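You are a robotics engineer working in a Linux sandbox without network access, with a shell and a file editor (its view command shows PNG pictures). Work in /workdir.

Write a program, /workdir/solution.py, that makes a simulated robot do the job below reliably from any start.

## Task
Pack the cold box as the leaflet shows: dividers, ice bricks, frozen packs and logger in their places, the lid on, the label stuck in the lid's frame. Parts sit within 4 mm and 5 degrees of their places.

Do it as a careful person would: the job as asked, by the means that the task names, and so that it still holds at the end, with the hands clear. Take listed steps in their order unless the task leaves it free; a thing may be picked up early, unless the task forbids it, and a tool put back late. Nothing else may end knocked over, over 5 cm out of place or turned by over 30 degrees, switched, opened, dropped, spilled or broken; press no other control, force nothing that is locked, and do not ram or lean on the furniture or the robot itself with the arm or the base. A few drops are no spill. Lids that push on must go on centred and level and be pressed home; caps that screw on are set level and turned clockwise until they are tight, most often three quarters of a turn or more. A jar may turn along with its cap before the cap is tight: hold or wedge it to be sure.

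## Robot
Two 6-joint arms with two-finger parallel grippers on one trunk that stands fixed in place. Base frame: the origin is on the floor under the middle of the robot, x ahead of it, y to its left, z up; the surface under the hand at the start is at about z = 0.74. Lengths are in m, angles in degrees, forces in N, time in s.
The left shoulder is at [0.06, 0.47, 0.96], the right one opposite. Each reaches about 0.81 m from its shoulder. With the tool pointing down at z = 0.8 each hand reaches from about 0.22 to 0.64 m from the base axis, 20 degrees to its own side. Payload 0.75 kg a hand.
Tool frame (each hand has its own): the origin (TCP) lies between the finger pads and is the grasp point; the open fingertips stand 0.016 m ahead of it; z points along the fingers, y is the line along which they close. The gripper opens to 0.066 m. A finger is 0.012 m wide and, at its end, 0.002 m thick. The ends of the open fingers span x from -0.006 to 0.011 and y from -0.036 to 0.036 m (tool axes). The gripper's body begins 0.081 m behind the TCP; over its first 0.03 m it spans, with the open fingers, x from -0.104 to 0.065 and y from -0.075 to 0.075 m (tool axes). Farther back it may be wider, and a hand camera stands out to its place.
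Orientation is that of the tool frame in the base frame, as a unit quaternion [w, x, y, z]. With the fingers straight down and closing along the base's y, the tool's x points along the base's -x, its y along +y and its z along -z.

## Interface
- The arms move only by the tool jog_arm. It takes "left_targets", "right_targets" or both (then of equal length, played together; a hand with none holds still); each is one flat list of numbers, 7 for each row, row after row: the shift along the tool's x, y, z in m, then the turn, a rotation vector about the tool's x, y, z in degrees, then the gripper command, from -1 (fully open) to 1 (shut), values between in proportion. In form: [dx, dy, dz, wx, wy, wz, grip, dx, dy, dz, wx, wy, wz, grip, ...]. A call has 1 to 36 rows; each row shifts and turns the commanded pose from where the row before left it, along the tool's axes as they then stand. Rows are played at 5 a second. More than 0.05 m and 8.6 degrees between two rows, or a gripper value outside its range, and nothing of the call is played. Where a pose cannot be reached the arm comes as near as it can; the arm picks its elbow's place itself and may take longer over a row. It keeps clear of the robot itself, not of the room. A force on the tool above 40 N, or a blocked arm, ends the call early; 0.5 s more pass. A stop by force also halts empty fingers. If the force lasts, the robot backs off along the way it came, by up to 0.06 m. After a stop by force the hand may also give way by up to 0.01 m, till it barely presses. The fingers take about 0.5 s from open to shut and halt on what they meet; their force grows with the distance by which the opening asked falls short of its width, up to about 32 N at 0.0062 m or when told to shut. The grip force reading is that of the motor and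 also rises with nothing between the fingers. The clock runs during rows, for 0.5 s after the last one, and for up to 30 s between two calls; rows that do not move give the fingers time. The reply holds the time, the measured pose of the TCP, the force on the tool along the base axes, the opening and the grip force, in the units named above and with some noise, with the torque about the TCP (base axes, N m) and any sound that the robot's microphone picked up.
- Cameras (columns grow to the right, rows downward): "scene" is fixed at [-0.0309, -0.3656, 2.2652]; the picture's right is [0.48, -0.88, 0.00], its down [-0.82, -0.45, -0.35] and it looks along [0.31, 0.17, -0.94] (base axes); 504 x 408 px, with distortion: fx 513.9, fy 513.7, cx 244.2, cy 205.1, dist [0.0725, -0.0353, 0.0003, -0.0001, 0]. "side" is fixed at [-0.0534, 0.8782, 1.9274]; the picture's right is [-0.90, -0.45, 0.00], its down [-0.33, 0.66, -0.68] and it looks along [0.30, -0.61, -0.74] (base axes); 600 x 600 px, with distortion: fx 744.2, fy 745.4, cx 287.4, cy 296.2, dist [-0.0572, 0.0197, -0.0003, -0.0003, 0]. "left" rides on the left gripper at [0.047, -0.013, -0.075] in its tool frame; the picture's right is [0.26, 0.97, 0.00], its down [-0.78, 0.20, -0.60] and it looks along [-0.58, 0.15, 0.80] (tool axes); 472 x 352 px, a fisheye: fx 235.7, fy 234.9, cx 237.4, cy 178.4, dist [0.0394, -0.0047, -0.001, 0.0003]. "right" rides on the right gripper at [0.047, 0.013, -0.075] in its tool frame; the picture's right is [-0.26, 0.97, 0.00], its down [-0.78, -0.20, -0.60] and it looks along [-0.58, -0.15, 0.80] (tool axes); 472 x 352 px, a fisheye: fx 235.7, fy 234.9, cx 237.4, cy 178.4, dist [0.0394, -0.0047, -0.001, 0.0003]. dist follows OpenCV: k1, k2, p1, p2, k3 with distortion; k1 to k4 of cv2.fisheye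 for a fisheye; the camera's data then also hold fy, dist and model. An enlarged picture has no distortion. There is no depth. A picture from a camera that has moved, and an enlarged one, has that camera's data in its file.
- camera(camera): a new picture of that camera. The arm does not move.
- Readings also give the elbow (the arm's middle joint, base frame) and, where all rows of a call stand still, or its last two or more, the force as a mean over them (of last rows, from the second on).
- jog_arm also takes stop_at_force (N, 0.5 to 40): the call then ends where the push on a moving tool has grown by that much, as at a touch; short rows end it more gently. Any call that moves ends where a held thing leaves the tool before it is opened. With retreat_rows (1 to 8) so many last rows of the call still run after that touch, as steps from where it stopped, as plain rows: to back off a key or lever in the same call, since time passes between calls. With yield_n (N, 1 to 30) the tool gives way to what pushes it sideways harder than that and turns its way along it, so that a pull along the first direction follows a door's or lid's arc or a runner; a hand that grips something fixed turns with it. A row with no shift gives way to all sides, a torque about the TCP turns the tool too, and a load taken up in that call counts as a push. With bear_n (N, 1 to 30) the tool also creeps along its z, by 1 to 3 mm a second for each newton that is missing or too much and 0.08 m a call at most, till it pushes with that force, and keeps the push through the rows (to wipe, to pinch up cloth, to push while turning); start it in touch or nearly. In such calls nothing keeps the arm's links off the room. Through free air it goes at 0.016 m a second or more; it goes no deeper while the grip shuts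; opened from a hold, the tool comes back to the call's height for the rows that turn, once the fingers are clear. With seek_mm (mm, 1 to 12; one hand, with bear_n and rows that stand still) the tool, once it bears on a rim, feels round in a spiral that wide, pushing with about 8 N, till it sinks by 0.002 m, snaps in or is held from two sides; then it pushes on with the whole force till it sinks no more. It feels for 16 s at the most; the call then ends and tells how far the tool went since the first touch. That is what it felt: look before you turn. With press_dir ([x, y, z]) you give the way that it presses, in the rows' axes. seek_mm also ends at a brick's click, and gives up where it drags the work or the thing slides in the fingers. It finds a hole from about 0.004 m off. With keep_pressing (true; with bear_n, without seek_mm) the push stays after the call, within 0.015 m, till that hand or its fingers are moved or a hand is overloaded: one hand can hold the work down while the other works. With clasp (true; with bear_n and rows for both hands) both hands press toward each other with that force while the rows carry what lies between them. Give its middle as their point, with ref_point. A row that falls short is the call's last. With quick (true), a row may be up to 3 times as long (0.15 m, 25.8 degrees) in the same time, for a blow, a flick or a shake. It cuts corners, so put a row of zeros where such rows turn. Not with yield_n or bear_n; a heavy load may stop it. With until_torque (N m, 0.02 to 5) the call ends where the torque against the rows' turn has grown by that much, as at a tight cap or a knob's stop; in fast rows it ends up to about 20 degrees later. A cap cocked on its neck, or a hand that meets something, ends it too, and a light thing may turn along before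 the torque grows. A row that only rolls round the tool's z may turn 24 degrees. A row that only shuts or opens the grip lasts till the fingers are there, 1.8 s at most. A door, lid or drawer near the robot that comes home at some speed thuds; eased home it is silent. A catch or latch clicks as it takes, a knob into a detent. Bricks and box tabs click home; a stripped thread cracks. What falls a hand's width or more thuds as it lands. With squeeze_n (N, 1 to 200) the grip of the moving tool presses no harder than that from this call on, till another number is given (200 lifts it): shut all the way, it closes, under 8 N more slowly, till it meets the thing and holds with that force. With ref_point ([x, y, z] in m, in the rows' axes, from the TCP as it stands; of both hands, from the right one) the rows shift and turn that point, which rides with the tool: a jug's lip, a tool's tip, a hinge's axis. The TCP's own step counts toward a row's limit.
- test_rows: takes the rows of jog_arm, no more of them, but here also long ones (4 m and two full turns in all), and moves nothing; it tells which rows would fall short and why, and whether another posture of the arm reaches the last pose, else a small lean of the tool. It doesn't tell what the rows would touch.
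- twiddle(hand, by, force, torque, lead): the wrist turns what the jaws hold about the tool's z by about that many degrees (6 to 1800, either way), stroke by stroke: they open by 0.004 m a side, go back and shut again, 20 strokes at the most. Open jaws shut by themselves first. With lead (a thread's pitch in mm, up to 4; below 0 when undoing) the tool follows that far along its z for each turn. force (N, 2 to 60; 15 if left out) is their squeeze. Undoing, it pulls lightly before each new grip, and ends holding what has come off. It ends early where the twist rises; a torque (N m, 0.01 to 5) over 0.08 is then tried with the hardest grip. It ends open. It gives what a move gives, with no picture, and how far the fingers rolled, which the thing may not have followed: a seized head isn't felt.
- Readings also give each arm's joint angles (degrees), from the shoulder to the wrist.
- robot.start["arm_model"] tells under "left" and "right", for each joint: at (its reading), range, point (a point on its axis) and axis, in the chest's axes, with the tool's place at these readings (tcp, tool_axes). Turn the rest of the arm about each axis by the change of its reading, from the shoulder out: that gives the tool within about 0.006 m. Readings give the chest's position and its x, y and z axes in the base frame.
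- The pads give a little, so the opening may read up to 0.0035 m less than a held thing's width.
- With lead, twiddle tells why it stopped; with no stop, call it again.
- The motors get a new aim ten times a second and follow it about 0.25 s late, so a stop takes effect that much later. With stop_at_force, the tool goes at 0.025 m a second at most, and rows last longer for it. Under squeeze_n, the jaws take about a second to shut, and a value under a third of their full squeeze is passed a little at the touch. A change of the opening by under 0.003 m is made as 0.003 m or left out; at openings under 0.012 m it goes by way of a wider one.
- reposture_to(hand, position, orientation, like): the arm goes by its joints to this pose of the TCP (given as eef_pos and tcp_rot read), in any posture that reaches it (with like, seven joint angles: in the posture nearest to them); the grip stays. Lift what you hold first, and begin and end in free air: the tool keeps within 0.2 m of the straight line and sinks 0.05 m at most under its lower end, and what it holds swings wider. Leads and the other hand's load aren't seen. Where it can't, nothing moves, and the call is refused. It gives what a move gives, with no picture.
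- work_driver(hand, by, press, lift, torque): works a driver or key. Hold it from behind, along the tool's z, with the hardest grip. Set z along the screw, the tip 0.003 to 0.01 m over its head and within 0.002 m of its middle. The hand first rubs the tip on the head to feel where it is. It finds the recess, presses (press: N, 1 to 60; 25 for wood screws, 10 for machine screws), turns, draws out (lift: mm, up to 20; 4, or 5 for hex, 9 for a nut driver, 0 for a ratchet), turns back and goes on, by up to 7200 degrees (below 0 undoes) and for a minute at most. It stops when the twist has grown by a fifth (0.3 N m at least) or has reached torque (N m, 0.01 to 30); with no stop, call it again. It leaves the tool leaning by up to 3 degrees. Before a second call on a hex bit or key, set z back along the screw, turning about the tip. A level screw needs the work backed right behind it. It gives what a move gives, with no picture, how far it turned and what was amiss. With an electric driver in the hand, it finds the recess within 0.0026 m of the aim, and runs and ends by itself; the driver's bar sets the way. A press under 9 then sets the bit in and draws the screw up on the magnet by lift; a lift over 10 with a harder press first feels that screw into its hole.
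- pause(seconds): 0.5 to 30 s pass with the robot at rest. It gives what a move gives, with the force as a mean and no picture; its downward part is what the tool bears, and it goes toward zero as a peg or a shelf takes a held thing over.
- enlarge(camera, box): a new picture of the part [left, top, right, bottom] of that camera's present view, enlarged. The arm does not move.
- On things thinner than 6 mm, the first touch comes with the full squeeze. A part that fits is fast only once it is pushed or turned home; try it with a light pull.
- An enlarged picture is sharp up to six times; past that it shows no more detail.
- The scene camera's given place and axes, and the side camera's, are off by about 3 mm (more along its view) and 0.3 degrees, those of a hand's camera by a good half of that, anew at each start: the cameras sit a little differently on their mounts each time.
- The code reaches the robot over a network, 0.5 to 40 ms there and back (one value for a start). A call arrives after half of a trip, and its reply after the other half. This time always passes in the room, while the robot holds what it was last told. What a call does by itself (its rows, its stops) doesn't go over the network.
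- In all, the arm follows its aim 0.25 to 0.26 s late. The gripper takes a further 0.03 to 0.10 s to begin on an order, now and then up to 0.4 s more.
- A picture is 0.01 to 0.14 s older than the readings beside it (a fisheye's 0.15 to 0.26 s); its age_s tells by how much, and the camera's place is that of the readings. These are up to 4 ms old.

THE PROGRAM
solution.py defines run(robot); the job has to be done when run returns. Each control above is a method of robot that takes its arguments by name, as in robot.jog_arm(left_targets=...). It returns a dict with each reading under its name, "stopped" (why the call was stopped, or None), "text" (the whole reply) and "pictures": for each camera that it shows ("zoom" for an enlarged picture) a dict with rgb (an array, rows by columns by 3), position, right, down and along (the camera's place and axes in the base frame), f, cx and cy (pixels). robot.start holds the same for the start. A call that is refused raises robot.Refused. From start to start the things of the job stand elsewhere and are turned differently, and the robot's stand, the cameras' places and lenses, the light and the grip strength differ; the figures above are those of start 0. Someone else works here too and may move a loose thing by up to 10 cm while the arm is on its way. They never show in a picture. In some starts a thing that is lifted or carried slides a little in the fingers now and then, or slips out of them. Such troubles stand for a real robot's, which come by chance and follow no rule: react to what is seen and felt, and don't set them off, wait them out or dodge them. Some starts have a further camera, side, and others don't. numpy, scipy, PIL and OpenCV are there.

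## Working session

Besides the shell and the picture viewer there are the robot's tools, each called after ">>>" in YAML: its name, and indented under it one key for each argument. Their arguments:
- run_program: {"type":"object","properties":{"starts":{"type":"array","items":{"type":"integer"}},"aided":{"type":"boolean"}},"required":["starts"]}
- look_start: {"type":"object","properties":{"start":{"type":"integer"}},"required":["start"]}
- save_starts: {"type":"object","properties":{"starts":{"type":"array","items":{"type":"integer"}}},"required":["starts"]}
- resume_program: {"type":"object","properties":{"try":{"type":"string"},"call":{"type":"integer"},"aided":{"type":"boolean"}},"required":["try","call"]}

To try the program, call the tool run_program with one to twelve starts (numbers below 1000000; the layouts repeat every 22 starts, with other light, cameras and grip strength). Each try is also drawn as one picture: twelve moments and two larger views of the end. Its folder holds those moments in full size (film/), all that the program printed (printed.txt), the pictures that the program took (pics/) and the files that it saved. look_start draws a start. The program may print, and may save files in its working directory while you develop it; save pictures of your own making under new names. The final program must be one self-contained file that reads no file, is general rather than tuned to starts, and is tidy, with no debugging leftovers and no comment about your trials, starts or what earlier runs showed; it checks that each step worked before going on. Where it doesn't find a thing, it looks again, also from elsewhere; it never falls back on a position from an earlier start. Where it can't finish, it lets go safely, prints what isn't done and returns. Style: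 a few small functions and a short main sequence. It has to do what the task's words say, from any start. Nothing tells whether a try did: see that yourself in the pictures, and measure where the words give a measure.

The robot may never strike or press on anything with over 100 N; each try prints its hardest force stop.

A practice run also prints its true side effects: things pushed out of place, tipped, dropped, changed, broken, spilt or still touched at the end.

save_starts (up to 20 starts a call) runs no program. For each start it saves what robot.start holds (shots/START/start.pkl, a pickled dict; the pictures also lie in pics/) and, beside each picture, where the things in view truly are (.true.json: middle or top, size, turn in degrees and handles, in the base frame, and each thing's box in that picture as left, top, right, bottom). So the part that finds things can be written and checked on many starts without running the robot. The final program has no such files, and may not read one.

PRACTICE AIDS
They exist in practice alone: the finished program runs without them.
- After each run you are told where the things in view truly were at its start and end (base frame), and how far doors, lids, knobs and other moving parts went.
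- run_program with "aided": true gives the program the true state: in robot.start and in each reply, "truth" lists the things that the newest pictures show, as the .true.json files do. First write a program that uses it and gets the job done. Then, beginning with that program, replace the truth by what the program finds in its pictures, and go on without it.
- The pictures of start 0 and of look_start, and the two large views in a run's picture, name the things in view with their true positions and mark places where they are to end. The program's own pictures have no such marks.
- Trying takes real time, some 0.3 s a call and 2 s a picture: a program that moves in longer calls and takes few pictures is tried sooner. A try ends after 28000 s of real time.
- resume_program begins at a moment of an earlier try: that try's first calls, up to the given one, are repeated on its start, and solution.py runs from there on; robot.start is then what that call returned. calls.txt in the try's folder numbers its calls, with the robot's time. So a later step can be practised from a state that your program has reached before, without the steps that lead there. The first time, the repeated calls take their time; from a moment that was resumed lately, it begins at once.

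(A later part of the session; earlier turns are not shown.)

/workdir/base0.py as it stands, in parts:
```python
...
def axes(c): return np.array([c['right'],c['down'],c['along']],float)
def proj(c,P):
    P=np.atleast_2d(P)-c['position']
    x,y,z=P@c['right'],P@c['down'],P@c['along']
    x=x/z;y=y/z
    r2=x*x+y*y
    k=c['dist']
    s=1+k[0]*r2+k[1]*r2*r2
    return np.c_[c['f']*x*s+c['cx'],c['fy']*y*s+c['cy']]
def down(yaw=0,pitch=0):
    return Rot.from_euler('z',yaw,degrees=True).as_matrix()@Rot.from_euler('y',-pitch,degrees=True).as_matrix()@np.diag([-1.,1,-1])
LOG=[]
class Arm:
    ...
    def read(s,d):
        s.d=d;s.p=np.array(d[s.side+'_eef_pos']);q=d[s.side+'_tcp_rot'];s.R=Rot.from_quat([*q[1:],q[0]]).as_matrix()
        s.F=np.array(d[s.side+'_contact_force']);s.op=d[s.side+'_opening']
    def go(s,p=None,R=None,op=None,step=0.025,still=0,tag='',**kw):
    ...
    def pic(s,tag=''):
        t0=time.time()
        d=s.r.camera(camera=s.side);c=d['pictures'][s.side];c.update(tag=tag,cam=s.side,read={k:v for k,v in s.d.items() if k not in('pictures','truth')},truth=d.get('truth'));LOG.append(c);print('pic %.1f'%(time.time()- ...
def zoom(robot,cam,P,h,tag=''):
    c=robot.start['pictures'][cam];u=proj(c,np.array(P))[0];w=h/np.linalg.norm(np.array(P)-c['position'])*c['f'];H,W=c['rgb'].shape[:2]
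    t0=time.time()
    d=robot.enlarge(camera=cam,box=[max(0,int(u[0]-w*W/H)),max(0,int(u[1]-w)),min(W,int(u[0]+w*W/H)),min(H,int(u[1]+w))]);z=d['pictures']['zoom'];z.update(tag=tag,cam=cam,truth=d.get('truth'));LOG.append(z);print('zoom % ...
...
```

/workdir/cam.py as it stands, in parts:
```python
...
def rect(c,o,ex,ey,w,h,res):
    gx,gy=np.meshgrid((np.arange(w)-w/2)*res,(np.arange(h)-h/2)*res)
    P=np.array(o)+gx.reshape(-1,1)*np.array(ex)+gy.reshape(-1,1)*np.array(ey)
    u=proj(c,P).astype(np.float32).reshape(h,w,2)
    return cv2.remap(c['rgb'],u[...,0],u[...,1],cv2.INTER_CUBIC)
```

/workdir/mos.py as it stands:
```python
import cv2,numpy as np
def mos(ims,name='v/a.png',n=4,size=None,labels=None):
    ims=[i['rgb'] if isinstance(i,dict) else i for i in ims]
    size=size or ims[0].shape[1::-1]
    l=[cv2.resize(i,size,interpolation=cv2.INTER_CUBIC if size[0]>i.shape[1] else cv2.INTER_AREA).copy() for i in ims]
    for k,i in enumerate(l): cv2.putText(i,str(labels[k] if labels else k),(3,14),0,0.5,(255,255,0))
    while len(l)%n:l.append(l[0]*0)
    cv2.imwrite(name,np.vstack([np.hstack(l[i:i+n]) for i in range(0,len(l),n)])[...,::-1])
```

View /workdir/v/a.png

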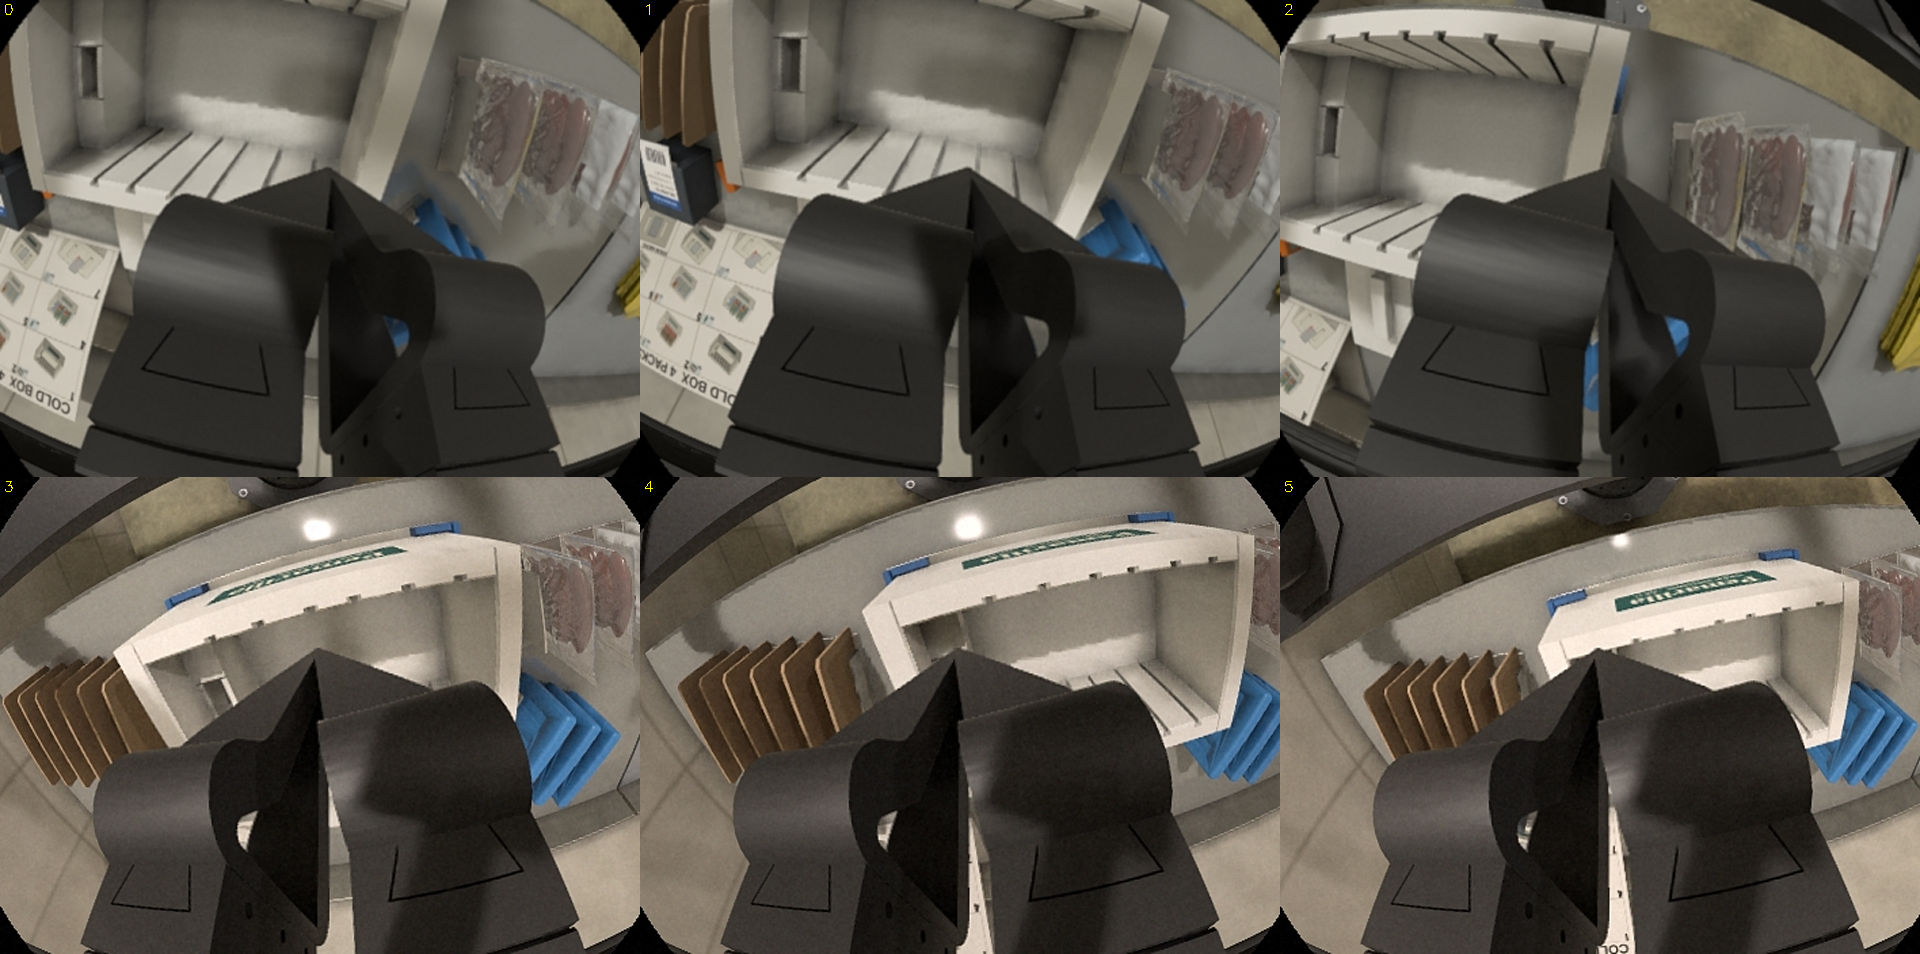

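```bash
mkdir -p /workdir/src; cd /workdir; cat > src/a_geom.py <<'EOF'
import cv2
import numpy as np
from scipy.spatial.transform import Rotation

MM, DEG = 0.001, np.pi / 180


# ---------------------------------------------------------------- poses

def pose(x=0.0, y=0.0, z=0.0, rx=0.0, ry=0.0, rz=0.0):
    """The 4 x 4 pose of a shift and a rotation vector."""
    out = np.eye(4)
    out[:3, :3] = cv2.Rodrigues(np.array([rx, ry, rz], float))[0]
    out[:3, 3] = x, y, z
    return out


def six(T):
    """The shift and the rotation vector of a pose."""
    return np.r_[T[:3, 3], Rotation.from_matrix(T[:3, :3]).as_rotvec()]


def apply(T, points):
    return np.asarray(points, float) @ T[:3, :3].T + T[:3, 3]


def nudged(T, step):
    """T shifted along, and turned in its place about, the base's axes."""
    out = pose(0, 0, 0, *step[3:]) @ T
    out[:3, 3] = T[:3, 3] + step[:3]
    return out


def gap(T, goal):
    """The step that nudges T to the goal."""
    return np.r_[goal[:3, 3] - T[:3, 3], six(goal @ inv(T))[3:]]


def heading(T):
    return np.arctan2(-T[0, 1], T[1, 1])


inv, norm = np.linalg.inv, np.linalg.norm
EOF
cat > src/b_vision.py <<'EOF'


# ---------------------------------------------------------------- pictures and edge fitting

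class View:
    """A picture with its lens and the pose of its camera."""

    def __init__(self, picture):
        self.data = picture
        self.pose = np.eye(4)
        self.pose[:3] = np.column_stack([picture[k] for k in ("right", "down", "along", "position")])
        self.pose = pose(*six(self.pose))
        self.size = np.array(picture["rgb"].shape[1::-1])
        self.log = np.log(cv2.GaussianBlur(picture["rgb"].astype(np.float32), (0, 0), 0.6) + 10)
        self.free = np.ones(self.size[::-1], np.float32)

    def pixels(self, points):
        """Where points that are given in the camera's frame show in the picture."""
        c, (x, y, z) = self.data, np.moveaxis(points, -1, 0)
        if c.get("model") == "fisheye":
            radius = np.hypot(x, y) + 1e-12
            angle = np.arctan2(radius, z)
            scale = angle * np.polyval([*c["dist"][::-1], 1], np.minimum(angle, 1.5) ** 2) / radius
        else:
            scale = 1 / np.maximum(z, 1e-6)
            if c.get("model") == "radial":
                scale = scale * np.polyval([c["dist"][1], c["dist"][0], 1], (x * x + y * y) * scale ** 2)
        return np.stack([c["f"] * x * scale + c["cx"], c.get("fy", c["f"]) * y * scale + c["cy"]], -1)

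    def project(self, points):
        return self.pixels(apply(inv(self.pose), points))


def sample(image, pixels):
    """The image at a grid of pixel positions; not a number outside it."""
    grid = np.clip(pixels, -9, 9999).astype(np.float32)
    return cv2.remap(image, grid[..., 0], grid[..., 1], cv2.INTER_LINEAR, borderValue=(np.nan,) * 3)


def hidden(eye, points, things):
    """Which of the points the things hide from the eye."""
    out = np.zeros(len(points), bool)
    for thing in things:
        start, ends = apply(inv(thing.pose), eye), apply(inv(thing.pose), points)
        rays = ends - start + 1e-12
        short = 1 - 0.3 * MM / norm(rays, axis=1)
        for corners in thing.solids:
            cuts = (corners[:, None] - start) / rays
            enters, leaves = cuts.min(0).max(1), cuts.max(0).min(1)
            out |= (enters < leaves) & (enters < short) & (leaves > 0)
    return out


def edge_hits(view, pixels, normals, contrast, reach):
    """The four clearest edges across each model point: their offsets in pixels and strengths from 0 to 1."""
    offsets = np.arange(-reach - 2, reach + 3)
    line = pixels[:, None] + offsets[:, None] * normals[:, None]
    along = normals[:, None, ::-1] * [1.5, -1.5]
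    profile = np.mean([sample(view.log, line + k * along) for k in (-1, 0, 1)], 0)
    slope = (profile[:, 2:] - profile[:, :-2]) * sample(view.free, line)[:, 1:-1, None]
    signed = np.einsum("nmc,nc->nm", slope, contrast[:, :3])
    rise = np.nan_to_num(np.maximum(signed, 0) + contrast[:, 3:] * norm(slope, axis=2))
    before, at, after = rise[:, :-2], rise[:, 1:-1], rise[:, 2:]
    strength = np.where((at > before) & (at >= after), at ** 2 / (at ** 2 + 0.06 ** 2), 0)
    offset = offsets[2:-2] + np.clip((after - before) / np.maximum(4 * at - 2 * before - 2 * after, 1e-6), -0.5, 0.5)
    best = np.argsort(-strength, 1)[:, :4]
    return np.take_along_axis(offset, best, 1), np.take_along_axis(strength, best, 1)


def settle(slopes, offset, strength, weight, here, tries, fine):
    """The change of the unknowns (in units of their spread) that best lays the model points on edges."""
    count = len(here)
    starts = np.random.default_rng(0).normal(size=(tries, count)) * 1.3 - here
    starts[0] = 0

    def pull(steps, width):
        miss = offset - (steps @ slopes.T)[..., None]
        return miss, strength * np.exp(-0.5 * (miss / width) ** 2)

    def merit(steps, width):
        return pull(steps, width)[1].max(2) @ weight - 0.5 * ((here + steps) ** 2).sum(1)

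    width = max(fine, 0.4 * np.median(norm(slopes, axis=1))) if tries > 1 else 1.5 * fine
    steps = starts[np.argsort(-merit(starts, width))[:40]]
    for width in np.geomspace(width, fine, 14):
        miss, near = pull(steps, width)
        trust = weight / (near.sum(2) + 0.3) / fine ** 2
        normal = (slopes.T * (trust * near.sum(2))[:, None]) @ slopes + np.eye(count)
        push = (trust * (near * miss).sum(2)) @ slopes - here - steps
        steps = steps + np.linalg.solve(normal, push[..., None])[..., 0]
    best = np.argmax(merit(steps, fine))
    return steps[best], inv(normal[best])


def fit(view, things, place, spread, blockers=(), tries=1500, fine=0.8):
    """Lays the edges of things on a picture.

    place(unknowns) sets the poses of the camera and the things; spread is how far each unknown may be
    off. Gives the unknowns, their covariance and, for each thing, the share of its edge points in view
    that were found and their number.
    """
    spread = np.diag(spread) if np.ndim(spread) == 1 else spread
    here = np.zeros(len(spread))
    owner = np.concatenate([[i] * len(t.edges) for i, t in enumerate(things)])
    edges = np.concatenate([t.edges for t in things])

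    def points(unknowns, aside=None):
        place(spread @ unknowns)
        local = [t.edges[:, :3] + (0 if aside is None else 0.2 * MM * t.edges[:, aside:aside + 3]) for t in things]
        return np.concatenate([apply(t.pose, p) for t, p in zip(things, local)])

    for starts in (tries, 1, 1):
        pixels = view.project(points(here))
        seen = sample(view.free, pixels[:, None])[:, 0] > 0.99
        seen &= ~hidden(view.pose[:3, 3], points(here), [*things, *blockers])
        seen &= np.concatenate([t.outlined(view.pose[:3, 3]) for t in things])
        if seen.sum() < 8:
            return spread @ here, spread @ spread.T, [(0.0, 0)] * len(things)
        tangent, inward = ((view.project(points(here, k)) - pixels)[seen] for k in (3, 6))
        normals = tangent[:, ::-1] * [1, -1] / (norm(tangent, axis=1)[:, None] + 1e-12)
        normals *= np.where((normals * inward).sum(1) < 0, -1, 1)[:, None]
        moves = [(view.project(points(here + 0.01 * unit)) - pixels)[seen] for unit in np.eye(len(here))]
        slopes = (np.array(moves) * normals).sum(2).T / 0.01
        reach = int(np.clip(3 * np.percentile(norm(slopes, axis=1), 80), 5, 60)) if starts > 1 else int(5 * fine)
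        offset, strength = edge_hits(view, pixels[seen], normals, edges[seen, 9:13], reach)
        weight = 0.5 * np.minimum(1, 4 * norm(tangent, axis=1))
        step, covariance = settle(slopes, offset, strength, weight, here, starts, fine)
        here = here + step
    place(spread @ here)
    found = ((abs(offset - (slopes @ step)[:, None]) < 1.8 * fine) & (strength > 0.3)).any(1)
    view.marks = getattr(view, "marks", []) + [(view.project(points(here))[seen], found)]  # DEV
    counts = [(found[owner[seen] == i].sum(), (owner[seen] == i).sum()) for i in range(len(things))]
    return spread @ here, spread @ covariance @ spread.T, [(hits / max(total, 1), hits) for hits, total in counts]
EOF
cat > src/c_things.py <<'EOF'


# ---------------------------------------------------------------- the things and their edges

TABLE, RIM, FLOOR = 0.740, 0.905, 0.765
GROOVES = np.array([109, 71, 33, 3, -35, -73]) * MM

# How the inner side of an edge differs from the outer: in log red, green and blue, and in any way.
BRIGHT, DARK, ANY = (0.33, 0.33, 0.33, 0), (-0.33, -0.33, -0.33, 0), (0, 0, 0, 0.5)
WARM, BLUE = (1, 0, -1, 0), (-0.7, 0, 0.7, 0)


def line(a, b, inward, contrast, faces=(0,) * 6):
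    """Points along an edge: place, tangent, inward direction, contrast, normals of the two faces beside it."""
    a, b = np.array(a, float), np.array(b, float)
    count = max(1, round(norm(b - a) / (4 * MM)))
    rest = np.r_[(b - a) / norm(b - a), inward, contrast, faces]
    return [np.r_[a + (b - a) * (i + 0.5) / count, rest] for i in range(count)]


def rectangle(half_x, half_y, z, contrast, x=0.0, y=0.0):
    out = []
    for s in (-1, 1):
        out += line((x + s * half_x, y - half_y, z), (x + s * half_x, y + half_y, z), (-s, 0, 0), contrast)
        out += line((x - half_x, y + s * half_y, z), (x + half_x, y + s * half_y, z), (0, -s, 0), contrast)
    return out


class Thing:
    """Something with a pose, edges to find it by and solid blocks that hide what lies behind it."""

    def __init__(self, name, edges, solids):
        self.name, self.pose = name, np.eye(4)
        self.edges = np.array(edges).reshape(-1, 19)
        self.solids = [np.sort(np.array(s, float), 0) + [[0.2 * MM], [-0.2 * MM]] for s in solids]

    def outlined(self, eye):
        """Leaves out the edges between two faces that both look toward the eye, or both away."""
        rays = apply(inv(self.pose), eye) - self.edges[:, :3]
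        return (rays * self.edges[:, 13:16]).sum(1) * (rays * self.edges[:, 16:19]).sum(1) <= 0


def make_box():
    floor, shelf = FLOOR - RIM, -0.062
    edges = rectangle(0.100, 0.159, 0, BRIGHT) + rectangle(0.078, 0.137, -0.003, DARK)
    edges += rectangle(0.025, 0.011, shelf - 0.003, DARK, y=-0.119)
    solids = [[(-0.1, -0.159, -0.162), (0.1, 0.159, floor)], [(-0.1, -0.137, floor), (0.1, -0.101, shelf - 0.003)]]
    for s in (-1, 1):
        solids += [[(s * 0.078, -0.159, floor), (s * 0.1, 0.159, -0.003)], [(s * 0.081, -0.159, floor), (s * 0.1, 0.159, 0)],
                   [(-0.1, s * 0.137, floor), (0.1, s * 0.159, -0.003)], [(-0.1, s * 0.140, floor), (0.1, s * 0.159, 0)]]
        for y in GROOVES:
            edges += line((s * 0.084, y - 0.004, 0), (s * 0.084, y + 0.004, 0), (-s, 0, 0), DARK)
            for t in (-1, 1):
                edges += line((s * 0.081, y + t * 0.005, 0), (s * 0.084, y + t * 0.005, 0), (0, -t, 0), DARK)
                edges += line((s * 0.078, y + t * 0.0025, -0.01), (s * 0.078, y + t * 0.0025, floor + 0.01), (0, -t, 0), DARK)[::3]
    return Thing("box", edges, solids)
EOF
cat > dev.py <<'EOF'
import glob,pickle,json,time,sys,os
from mos import mos
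for f in sorted(glob.glob('/workdir/src/*.py')): exec(compile(open(f).read(),f,'exec'))
np.set_printoptions(precision=4,suppress=True,linewidth=200)
U=np.array([MM]*3+[DEG]*3)
def draw(v,k=2,marks=None):
    im=cv2.resize(v.data['rgb'] if hasattr(v,'data') else v,None,fx=k,fy=k,interpolation=cv2.INTER_CUBIC).copy()
    for px,f in (marks if marks is not None else getattr(v,'marks',[])[-1:]):
        for p,g in zip(px,f): cv2.circle(im,tuple(np.round(((np.clip(p,-99,9999)+0.5)*k-0.5)*16).astype(int).tolist()),14,(0,255,0) if g else (255,0,0),-1,cv2.LINE_AA,4)
    return im
EOF
cat > t1.py <<'EOF'
from dev import *
z=pickle.load(open('runs/005_start8/log.pkl','rb'))
box=make_box();ims=[]
for i in (1,0):
    v=View(z[i])
    def place(u): box.pose=pose(0.41+u[0],-0.01+u[1],RIM,0,0,u[2])
    t=time.time();r=fit(v,[box],place,[0.008,0.008,2*DEG]);print(six(box.pose)/U,r[2],time.time()-t);ims.append(draw(v))
for i,p in enumerate(z[2:34]):
    v=View(p);rd=p['read'];s=p['cam'];q=rd[s+'_tcp_rot'];T=pose(*rd[s+'_eef_pos'],*Rotation.from_quat([*q[1:],q[0]]).as_rotvec());M=inv(T)@v.pose
    v.free=cv2.erode((v.log.mean(2)>np.log(55)).astype(np.float32),np.ones((5,5)))
    v.free[:110]=1;v.free[190:]=0
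    def place(u): v.pose=nudged(T,u)@M
    t=time.time();r=fit(v,[box],place,U*[6,6,6,3,3,3]);print(i,s,p['tag'],T[:3,3],np.round(r[0]/U,1),np.round(np.sqrt(np.diag(r[1]))/U,2),np.round(r[2],2),'%.1f'%(time.time()-t))
    if i in(0,6,16,19): ims.append(draw(v)); print(six(M)/U)
mos(ims,n=3,size=(660,500))
EOF
python3 t1.py
```

```text
[411.7812 -14.8378 905.       0.       0.      -0.0063] [(np.float64(0.8707124010554089), np.int64(660))] 0.21724581718444824
[414.0383 -15.1273 905.       0.       0.       0.1403] [(np.float64(0.8259587020648967), np.int64(560))] 0.13687491416931152
0 left cal [0.4088 0.1019 1.0238] [-0.8 -6.3  6.2 -2.4 -1.  -2.7] [1.08 1.03 1.13 0.31 0.38 0.12] [[  0.83 326.  ]] 0.1
[ 47.0512 -12.7119 -75.6    -31.1166 -23.8781  72.4329]
1 left cal [0.4092 0.0515 1.0185] [ 1.8 -8.8 21.2 -4.6 -2.6 -3.1] [0.87 1.12 0.57 0.28 0.28 0.1 ] [[  0.9 382. ]] 0.1
2 left cal [0.4099 0.0506 1.0252] [ 0.7 -7.4  6.9 -2.7 -1.  -3. ] [0.79 1.13 0.58 0.29 0.26 0.09] [[  0.87 366.  ]] 0.1
3 left cal [0.4088 0.1514 1.0056] [-1.7 -4.7  1.8 -1.7 -0.3 -2.7] [1.53 0.44 1.35 0.24 0.46 0.2 ] [[  0.78 258.  ]] 0.1
4 left cal [0.4107 0.1494 0.9356] [-1.  -6.8  4.2 -1.3 -0.3 -2. ] [1.94 0.39 1.14 0.35 0.47 0.37] [[  0.8 107. ]] 0.0
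5 left cal [0.3595 0.1481 1.0687] [-0.9 -8.1  5.9 -2.5 -1.1 -2.9] [0.81 0.81 1.36 0.25 0.27 0.1 ] [[  0.85 456.  ]] 0.1
6 left cal [0.4103 0.1492 1.0205] [ 0.8 -5.5  4.6 -3.4 -1.5 -2.2] [0.85 0.57 0.95 0.23 0.28 0.11] [[  0.72 422.  ]] 0.1
[ 46.6853 -12.7026 -75.4651 -31.1964 -23.8341  72.3935]
7 left cal [0.4131 0.1486 1.0122] [ 1.5 -9.8 11.6 -1.4  0.6 -2. ] [1.3  0.82 1.45 0.31 0.53 0.18] [[  0.89 305.  ]] 0.1
8 left cal [0.4119 0.15   1.0149] [-1.1 -6.5  7.  -2.4 -1.5 -2.6] [0.76 0.42 1.11 0.22 0.26 0.13] [[  0.73 332.  ]] 0.1
9 left cal [0.4123 0.149  1.0147] [-0.  -6.4  5.8 -2.5 -1.4 -2.8] [1.58 0.57 1.59 0.28 0.49 0.21] [[  0.81 282.  ]] 0.1
10 left step [0.4166 0.149  1.021 ] [-0.6 -6.8  5.7 -2.5 -1.5 -2.8] [1.5  0.61 1.69 0.29 0.48 0.21] [[  0.88 299.  ]] 0.1
11 left step [0.4131 0.1494 1.0131] [ 1.3 -5.6  6.  -2.4 -1.3 -2.6] [1.57 0.58 1.64 0.29 0.5  0.22] [[  0.79 280.  ]] 0.1
12 left step [0.4104 0.1555 1.0138] [ 0.3 -7.4  7.6 -2.3 -1.1 -2.6] [1.72 0.57 1.75 0.29 0.52 0.23] [[  0.81 269.  ]] 0.1
13 left step [0.4112 0.1525 1.0208] [-0.2 -6.4  6.1 -2.4 -1.3 -2.7] [1.67 0.6  1.78 0.29 0.5  0.23] [[  0.88 291.  ]] 0.1
14 left step [0.4101 0.1528 1.0278] [ 0.4 -6.6  6.9 -2.4 -1.1 -2.7] [1.62 0.64 1.74 0.29 0.49 0.2 ] [[  0.87 313.  ]] 0.1
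15 left step [0.4118 0.1504 1.023 ] [ 0.  -6.5  6.9 -2.4 -1.3 -2.7] [1.57 0.61 1.72 0.29 0.49 0.21] [[  0.89 306.  ]] 0.1
16 right cal [ 0.3205 -0.0021  1.0412] [ 4.3 -1.7  1.4  1.1  2.   0.1] [1.03 1.1  0.49 0.27 0.45 0.11] [[  0.79 254.  ]] 0.1
[ 46.7005  13.0498 -75.04   -25.7108 -33.2311 100.755 ]
17 right cal [ 0.3239 -0.0994  1.0337] [ 1.6 -1.2  2.1  1.4  1.6 -0.8] [0.62 0.97 0.75 0.26 0.25 0.1 ] [[  0.79 289.  ]] 0.1
18 right cal [ 0.3235 -0.1999  1.0376] [ 1.7 -0.2  3.3  1.7  1.6 -1.1] [0.57 0.62 1.62 0.27 0.28 0.1 ] [[  0.9 348. ]] 0.1
19 right cal [ 0.323  -0.1066  1.041 ] [ 1.2 -1.4  1.9  1.4  1.6 -0.8] [0.62 0.96 0.83 0.26 0.24 0.1 ] [[  0.8 311. ]] 0.1
[ 46.8992  13.1496 -74.6869 -25.6928 -33.2512 100.8405]
20 right cal [ 0.3258 -0.1019  0.9558] [ 0.3 -3.7  1.6  2.2 -0.6 -1.2] [0.51 0.55 0.44 0.28 0.58 0.12] [[  0.73 143.  ]] 0.0
21 right cal [ 0.2745 -0.103   1.093 ] [-0.1 -0.2  0.9  1.   1.3 -0.5] [1.59 2.13 1.49 0.45 0.44 0.19] [[  0.75 238.  ]] 0.1
22 right cal [ 0.3198 -0.1027  1.0414] [ 4.  -1.8  3.5  1.7  1.6 -0.7] [1.59 1.25 1.24 0.38 0.63 0.12] [[  0.73 178.  ]] 0.0
23 right cal [ 0.3254 -0.1015  1.0341] [ 3.1 -1.5  2.1  1.5  2.4 -0.8] [1.04 0.91 0.86 0.26 0.46 0.11] [[  0.79 249.  ]] 0.1
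24 right cal [ 0.3248 -0.1021  1.034 ] [ 1.7 -2.3  1.9  1.6  1.8 -0.8] [0.51 0.92 0.88 0.24 0.24 0.11] [[  0.78 309.  ]] 0.1
25 right cal [ 0.3245 -0.1033  1.0346] [ 1.7 -1.5  2.   1.3  1.5 -1.1] [0.57 0.88 0.74 0.24 0.23 0.09] [[  0.81 319.  ]] 0.1
26 right step [ 0.3292 -0.1019  1.0411] [ 1.6 -1.1  2.1  1.4  1.6 -0.8] [0.59 0.95 0.75 0.25 0.23 0.09] [[  0.81 329.  ]] 0.1
27 right step [ 0.3273 -0.1025  1.0342] [ 2.2 -1.9  1.8  1.6  1.7 -0.8] [0.56 0.86 0.73 0.24 0.23 0.09] [[  0.81 316.  ]] 0.1
28 right step [ 0.3245 -0.0962  1.0411] [ 1.7 -1.8  1.7  1.5  1.6 -0.8] [0.63 0.98 0.73 0.26 0.25 0.09] [[  0.82 312.  ]] 0.1
29 right step [ 0.322  -0.0996  1.0339] [ 1.7 -1.5  1.9  1.5  1.6 -0.8] [0.65 0.99 0.76 0.27 0.26 0.1 ] [[  0.8 286. ]] 0.1
30 right step [ 0.3208 -0.1018  1.0419] [ 1.3 -1.3  2.1  1.4  1.6 -0.8] [0.66 1.07 0.83 0.28 0.25 0.1 ] [[  0.8 295. ]] 0.1
31 right step [ 0.3218 -0.1005  1.0366] [ 1.5 -1.4  2.   1.5  1.6 -0.8] [0.61 0.92 0.75 0.25 0.24 0.1 ] [[  0.8 297. ]] 0.1
```

View /workdir/v/a.png

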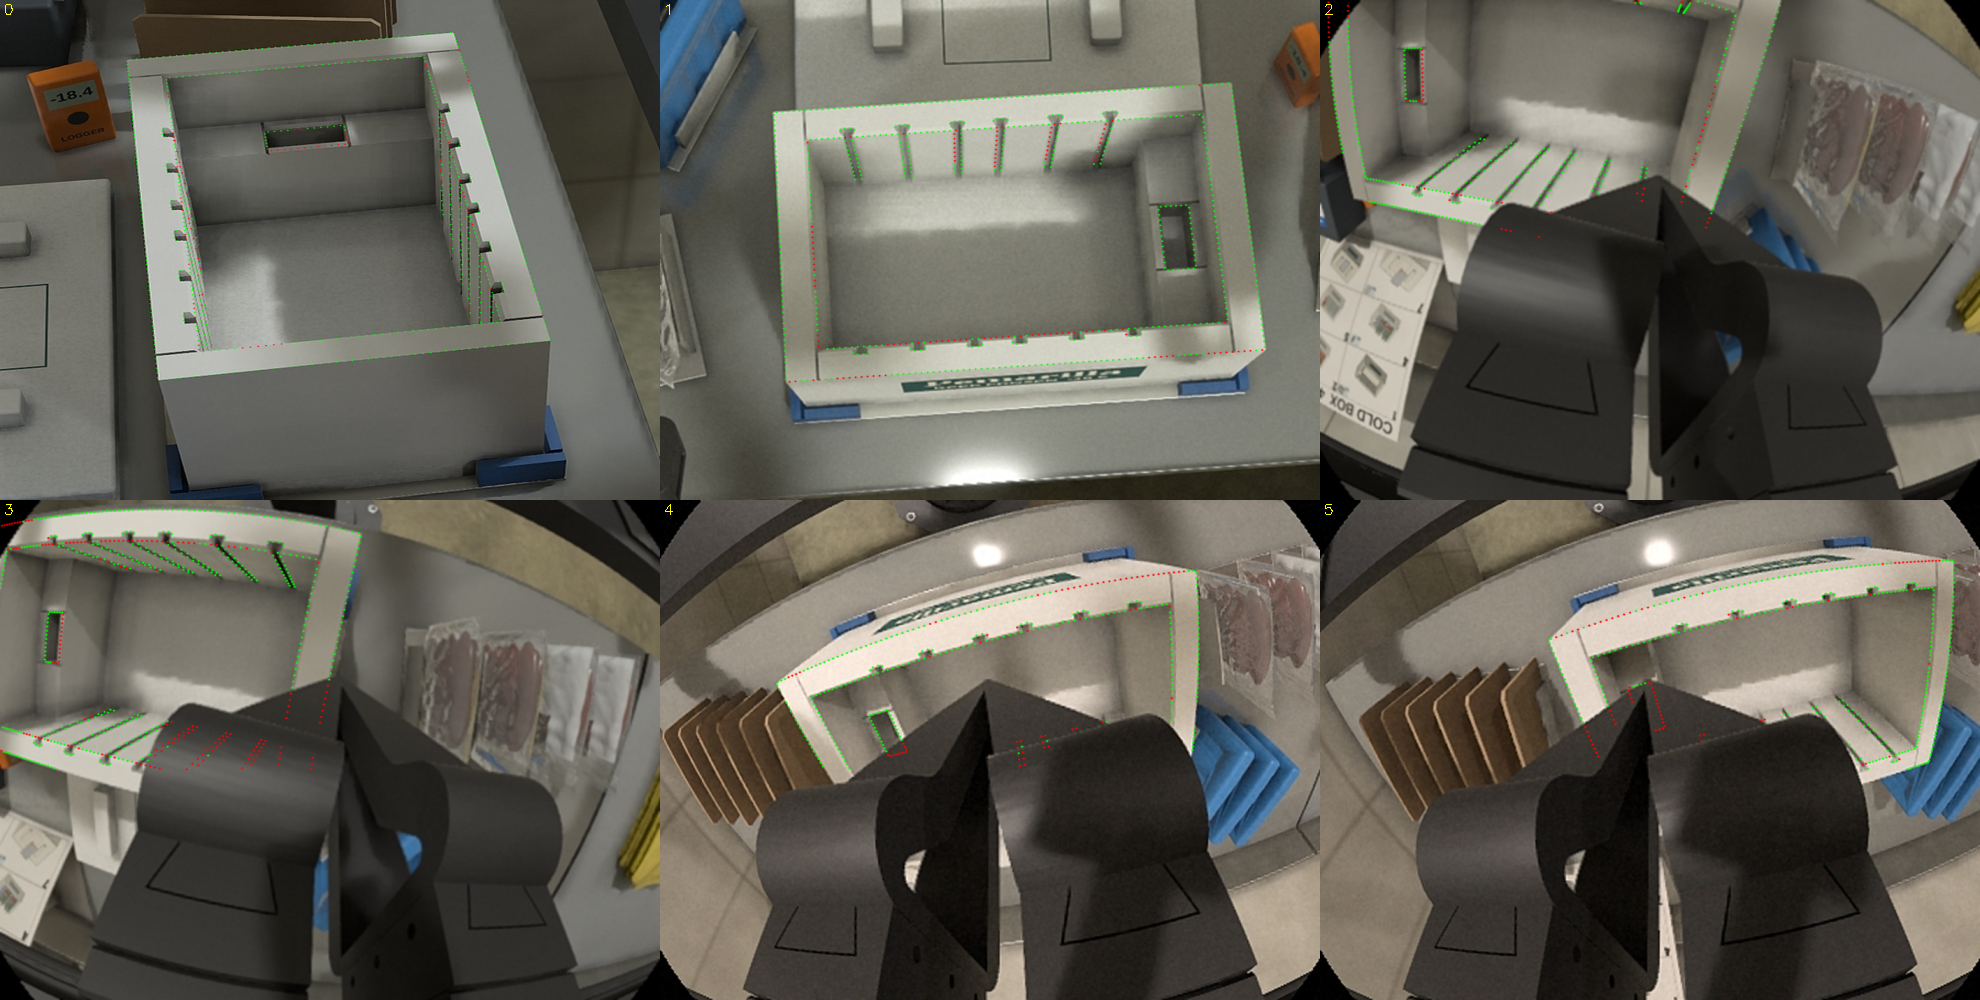

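```bash
cd /workdir; sed -i "s/print('\\\\n'\*3+'.'\*2500)/print(' '*2500+'.')/" base0.py; tail -2 base0.py; cat base0.py - > solution.py <<'EOF'
def main(robot):
    L=Arm(robot,'left');R=Arm(robot,'right')
    L.go([0.18,0.17,1.03],down(0,40));R.go([0.18,-0.17,1.03],down(0,40))
    rng=np.random.default_rng(0);D=[]
    for a,s in((L,1),(R,-1)):
        for p,y,pt in(([0.38,0.0,1.0],0,40),([0.38,0.35*s,0.95],0,40)):
            for k in range(22):
                q=np.array(p)+rng.normal(size=3)*0.006;Rr=Rot.from_rotvec(rng.normal(size=3)*0.02).as_matrix()@down(y,pt)
                a.go(q,Rr,still=1);D.append((a.side,a.cp,a.cR,a.p,a.R,a.F,a.d[a.side+'_wrist_torque'],a.d[a.side+'_joint angles']))
        a.go([0.40,0.0,0.95],down(0,30))
        for op in(0.066,0.04,0.02,0.006):
            a.go(op=op,still=3);a.pic('fing')
            d=robot.enlarge(camera=a.side,box=[118,60,354,236]);z=d['pictures']['zoom'];z.update(tag='hz',cam=a.side,read=LOG[-1]['read']);LOG.append(z)
        a.go([0.38,0.0,1.0],down(0,40));a.go([0.18,0.17*s,1.03])
    pickle.dump(D,open('fr.pkl','wb'))
    R.go([0.35,-0.1,1.2],down(30,60),op=0.02)
    Rz=lambda d:Rot.from_euler('z',d,degrees=True).as_matrix()
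    R.go([0.3,0.05,1.2],down(20,90),still=2);zoom(robot,'scene',R.p-R.R[:,2]*0.1,0.14,'g')['read']=R.d
    R.go([0.3,0.05,1.2],down(20,90)@Rz(-90),still=2);zoom(robot,'scene',R.p-R.R[:,2]*0.1,0.14,'g')['read']=R.d
    print(R.d['text'])
EOF
```

```text
    try: main(robot)
    finally: pickle.dump(LOG,open('log.pkl','wb'));print(' '*2500+'.')
```

>>> run_program:
  starts: [8]

```text
start 8: the program ran to its end; ended at 135 s after 125 calls; force stops 0; side effects: none; picture: runs/006_start8/film.png
truly, at the start (base frame, m): card divider middle [0.429, -0.271, 0.799], turned -102.0 degrees; card divider middle [0.42, -0.311, 0.799], turned -102.0 degrees; card divider middle [0.412, -0.35, 0.799], turned -102.0 degrees; card divider middle [0.404, -0.389, 0.799], turned -102.0 degrees; card divider middle [0.396, -0.428, 0.799], turned -102.0 degrees; card divider middle [0.388, -0.467, 0.799], turned -102.0 degrees; ice brick middle [0.642, 0.322, 0.805], turned -118.0 degrees; ice brick middle [0.614, 0.271, 0.805], turned -118.0 degrees; ice brick middle [0.587, 0.22, 0.805], turned -118.0 degrees; frozen portion pack middle [0.376, 0.444, 0.808], turned -77.0 degrees; frozen portion pack middle [0.387, 0.381, 0.808], turned -77.0 degrees; frozen portion pack middle [0.397, 0.317, 0.808], turned -77.0 degrees; frozen portion pack middle [0.408, 0.254, 0.808], turned -77.0 degrees; temperature logger middle [0.56, -0.255, 0.782], turned -74.0 degrees; cold box lid middle [0.646, -0.022, 0.765], turned -92.0 degrees; shipping label middle [0.586, -0.419, 0.815], turned -96.0 degrees
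truly, at the end (base frame, m): card divider middle [0.429, -0.271, 0.799], turned -102.0 degrees; card divider middle [0.42, -0.311, 0.799], turned -102.0 degrees; card divider middle [0.412, -0.35, 0.799], turned -102.0 degrees; card divider middle [0.404, -0.389, 0.799], turned -102.0 degrees; card divider middle [0.396, -0.428, 0.799], turned -102.0 degrees; card divider middle [0.388, -0.467, 0.799], turned -102.0 degrees; ice brick middle [0.642, 0.322, 0.805], turned -118.0 degrees; ice brick middle [0.614, 0.271, 0.805], turned -118.0 degrees; ice brick middle [0.587, 0.22, 0.805], turned -118.0 degrees; frozen portion pack middle [0.376, 0.444, 0.808], turned -77.0 degrees; frozen portion pack middle [0.387, 0.381, 0.808], turned -77.0 degrees; frozen portion pack middle [0.397, 0.317, 0.808], turned -77.0 degrees; frozen portion pack middle [0.408, 0.254, 0.808], turned -77.0 degrees; temperature logger middle [0.56, -0.255, 0.782], turned -74.0 degrees; cold box lid middle [0.646, -0.022, 0.765], turned -92.0 degrees; shipping label middle [0.586, -0.419, 0.815], turned -96.0 degrees
                                                                                                                                                                                                                                                                                                                                                                                                                                                                                                                                                                                                                                                                                                                                                                                                                                                                                                                                                                                                                                                                                                                                                                                                                                                                                                                                     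                                                                                                                                                                                                                                                                                                                                                                                                                                                                                                                                                                                                                                                                                                                                                                                                                                                                                                                                                                                                                                                                                                                                                                                                                                                             .
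```

```bash
cd /workdir; tail -32 runs/006*/printed.txt | cut -c1-220 | head -12; cat > t2.py <<'EOF'
from dev import *
from cam import rect
def jac(T,s):
    sh=np.array([0.06,0.47*s,0.96]);w=apply(T,(0,0,-0.2));d=norm(w-sh);e=(w-sh)/d
    ax=np.cross([0,0,1],e);ax/=norm(ax);a=(0.306**2-0.09+d*d)/(2*d)
    el=sh+a*e+np.sqrt(max(0.306**2-a*a,1e-4))*np.cross(e,ax);f=(w-el)/norm(w-el)
    b=np.cross(f,T[:3,2]);b/=norm(b)
    return np.array([np.r_[np.cross(x,T[:3,3]-p),x] for x,p in zip(([0,0,1],ax,ax,f,b,T[:3,2]),(sh,sh,el,w,w,w))]).T
def mk(p,R):T=np.eye(4);T[:3,:3]=R;T[:3,3]=p;return T
D=pickle.load(open('runs/006_start8/fr.pkl','rb'))
for g in range(4):
    S=[];Mv=[];Tq=[]
    for k in range(g*22+1,g*22+22):
        sd,cp,cR,p,R,F,tq,q=D[k];T=mk(p,R);J=jac(T,1 if sd=='left' else -1)
        S.append(np.linalg.solve(J,gap(T,mk(cp,cR)))/DEG);Mv.append(np.linalg.solve(J,gap(mk(*D[k-1][3:5]),T))/DEG);Tq.append(J.T@np.r_[F,tq])
    S,Mv,Tq=map(np.array,(S,Mv,Tq));print(sd,q)
    for j in range(6):
        a=S[Mv[:,j]>0.15,j];b=S[Mv[:,j]<-0.15,j];print('  ',j,'hi %.2f+-%.2f lo %.2f+-%.2f'%(a.mean(),a.std(),b.mean(),b.std()),len(a),len(b),'Nm/deg',np.polyfit(S[:,j],Tq[:,j],1))
z=pickle.load(open('runs/006_start8/log.pkl','rb'));ims=[]
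for p,ay in zip(z[-2:],(1,0)):
    rd=p['read'];q=rd['right_tcp_rot'];T=pose(*rd['right_eef_pos'],*Rotation.from_quat([*q[1:],q[0]]).as_rotvec())
    im=rect(p,apply(T,(0,0,-0.1)),T[:3,2],T[:3,ay],900,900,1/3000);im=(255*(im/255)**0.55).astype(np.uint8)
    for k in range(-14,15,2):
        cv2.line(im,(450+k*30,0),(450+k*30,900),(200,90,90));cv2.putText(im,str(k-10),(452+k*30,890),0,0.45,(255,255,0))
        cv2.line(im,(0,450+k*30),(900,450+k*30),(200,90,90));cv2.putText(im,str(k),(870,448+k*30),0,0.45,(255,255,0))
    ims.append(im)
mos(ims,n=2)
mos([(255*(z[i]['rgb']/255)**0.6).astype(np.uint8) for i in(1,3,5,9,13,15)],'v/b.png',n=3,size=(640,477))
EOF
python3 t2.py
```

```text
 right t 121.9 real 1.1 cmd [0.4  0.   0.95] err [-1.3 -0.5  0.2] [ 0.   0.2 -0.1] F [-2.6 -4.8  0.1] op 0.0059 0.1 [63.0, 37.4, 0.0, 60.0, -28.0, 70.4, 69.8] None
pic 0.8
 right t 123.1 real 0.8 cmd [0.38 0.   1.  ] err [ -0.4   1.6 -10.3] [-0.8  0.8  0.2] F [ 6.1 16.1  1.2] op 0.0059 0.1 [67.8, 33.1, 0.0, 63.5, -38.3, 71.5, 75.9] None
 right t 125.9 real 2.0 cmd [ 0.18 -0.17  1.03] err [1.8 1.1 0.2] [ 0.  -0.4  0.3] F [1.3 7.9 0.7] op 0.0059 0.0 [91.4, -9.0, 0.0, 115.0, -41.3, 78.5, 101.4] None
 right t 128.6 real 1.7 cmd [ 0.35 -0.1   1.2 ] err [-4.7 -5.  -1.6] [ 0.1  0.2 -0.3] F [-4.8 -4.9 -5.1] op 0.02 0.1 [64.1, -9.0, 0.0, 92.6, -40.2, 49.1, 48.1] None
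 right t 131.0 real 1.7 cmd [0.3  0.05 1.2 ] err [-1.1 -4.1 -0.4] [-0.7 -0.  -0.2] F [  0.4 -11.   -2.6] op 0.02 0.0 [83.5, 18.6, 0.0, 76.2, -92.0, 63.7, 94.4] None
zoom 0.8
 right t 135.0 real 2.6 cmd [0.3  0.05 1.2 ] err [-1.  -1.8  0.2] [-0.  -0.  -0.1] F [-0.3 -5.9 -1.7] op 0.02 0.1 [83.5, 19.0, 0.0, 75.7, -92.3, 63.6, 5.1] None
zoom 0.6
t: 135.0
left_eef_pos: [0.1797, 0.1707, 1.0279]
left_tcp_rot: [0.346, 0.0, 0.938, -0.001]
left [68.9, 31.3, 0.0, 67.2, -40.7, 69.5, 79.8]
   0 hi 0.23+-0.09 lo -0.12+-0.11 9 9 Nm/deg [-2.4933  0.0754]
   1 hi 0.34+-0.31 lo -1.24+-0.31 10 8 Nm/deg [0.1223 0.5322]
   2 hi 0.46+-0.48 lo -0.63+-0.53 10 10 Nm/deg [-3.0333 -0.253 ]
   3 hi -0.04+-0.17 lo -0.16+-0.08 11 8 Nm/deg [ 0.4092 -0.0121]
   4 hi 0.03+-0.36 lo -0.11+-0.29 11 9 Nm/deg [ 3.7254 -0.0018]
   5 hi 0.21+-0.15 lo -0.19+-0.23 8 10 Nm/deg [-0.1396  0.0103]
left [29.4, -17.7, 0.0, 142.4, -46.6, 24.9, 67.0]
   0 hi -0.05+-0.21 lo -0.59+-0.23 9 10 Nm/deg [-1.0781 -0.3329]
   1 hi 0.27+-0.30 lo -0.48+-0.11 11 9 Nm/deg [-0.3226  0.297 ]
   2 hi 0.10+-0.09 lo -0.67+-0.19 8 11 Nm/deg [-4.9316 -1.4096]
   3 hi 0.45+-0.33 lo 0.43+-0.48 11 10 Nm/deg [ 0.003  -0.0595]
   4 hi 0.76+-0.16 lo 0.69+-0.28 8 10 Nm/deg [-1.1581  0.9162]
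   5 hi 0.23+-0.55 lo -0.35+-0.34 11 10 Nm/deg [-0.0458 -0.0136]
right [67.4, 32.4, 0.0, 63.7, -38.3, 71.9, 74.8]
   0 hi 0.21+-0.08 lo -0.21+-0.11 6 8 Nm/deg [0.154  0.1321]
   1 hi 0.13+-0.21 lo -1.46+-0.15 7 7 Nm/deg [0.1354 0.5901]
   2 hi 0.70+-0.28 lo -0.07+-0.37 10 11 Nm/deg [-4.8899  1.6339]
   3 hi 0.01+-0.16 lo -0.39+-0.14 10 9 Nm/deg [0.3375 0.1475]
   4 hi -0.23+-0.21 lo -0.40+-0.24 11 8 Nm/deg [3.195  0.9097]
   5 hi 0.57+-0.19 lo -0.03+-0.14 10 9 Nm/deg [-0.2142  0.0492]
right [32.0, -17.1, 0.0, 137.7, -37.5, 31.4, 58.9]
   0 hi 0.46+-0.28 lo -0.14+-0.25 9 11 Nm/deg [-0.7203  0.1726]
   1 hi 0.69+-0.21 lo -0.09+-0.11 8 9 Nm/deg [-0.8515  0.6456]
   2 hi 0.06+-0.12 lo -0.84+-0.15 7 7 Nm/deg [-4.0653 -1.4654]
   3 hi -0.44+-0.48 lo -1.04+-0.43 10 11 Nm/deg [0.1214 0.1654]
   4 hi 0.45+-0.18 lo 0.47+-0.36 14 7 Nm/deg [ 0.4805 -0.3568]
   5 hi 0.73+-0.44 lo -0.04+-0.68 9 12 Nm/deg [-0.0036  0.0311]
```

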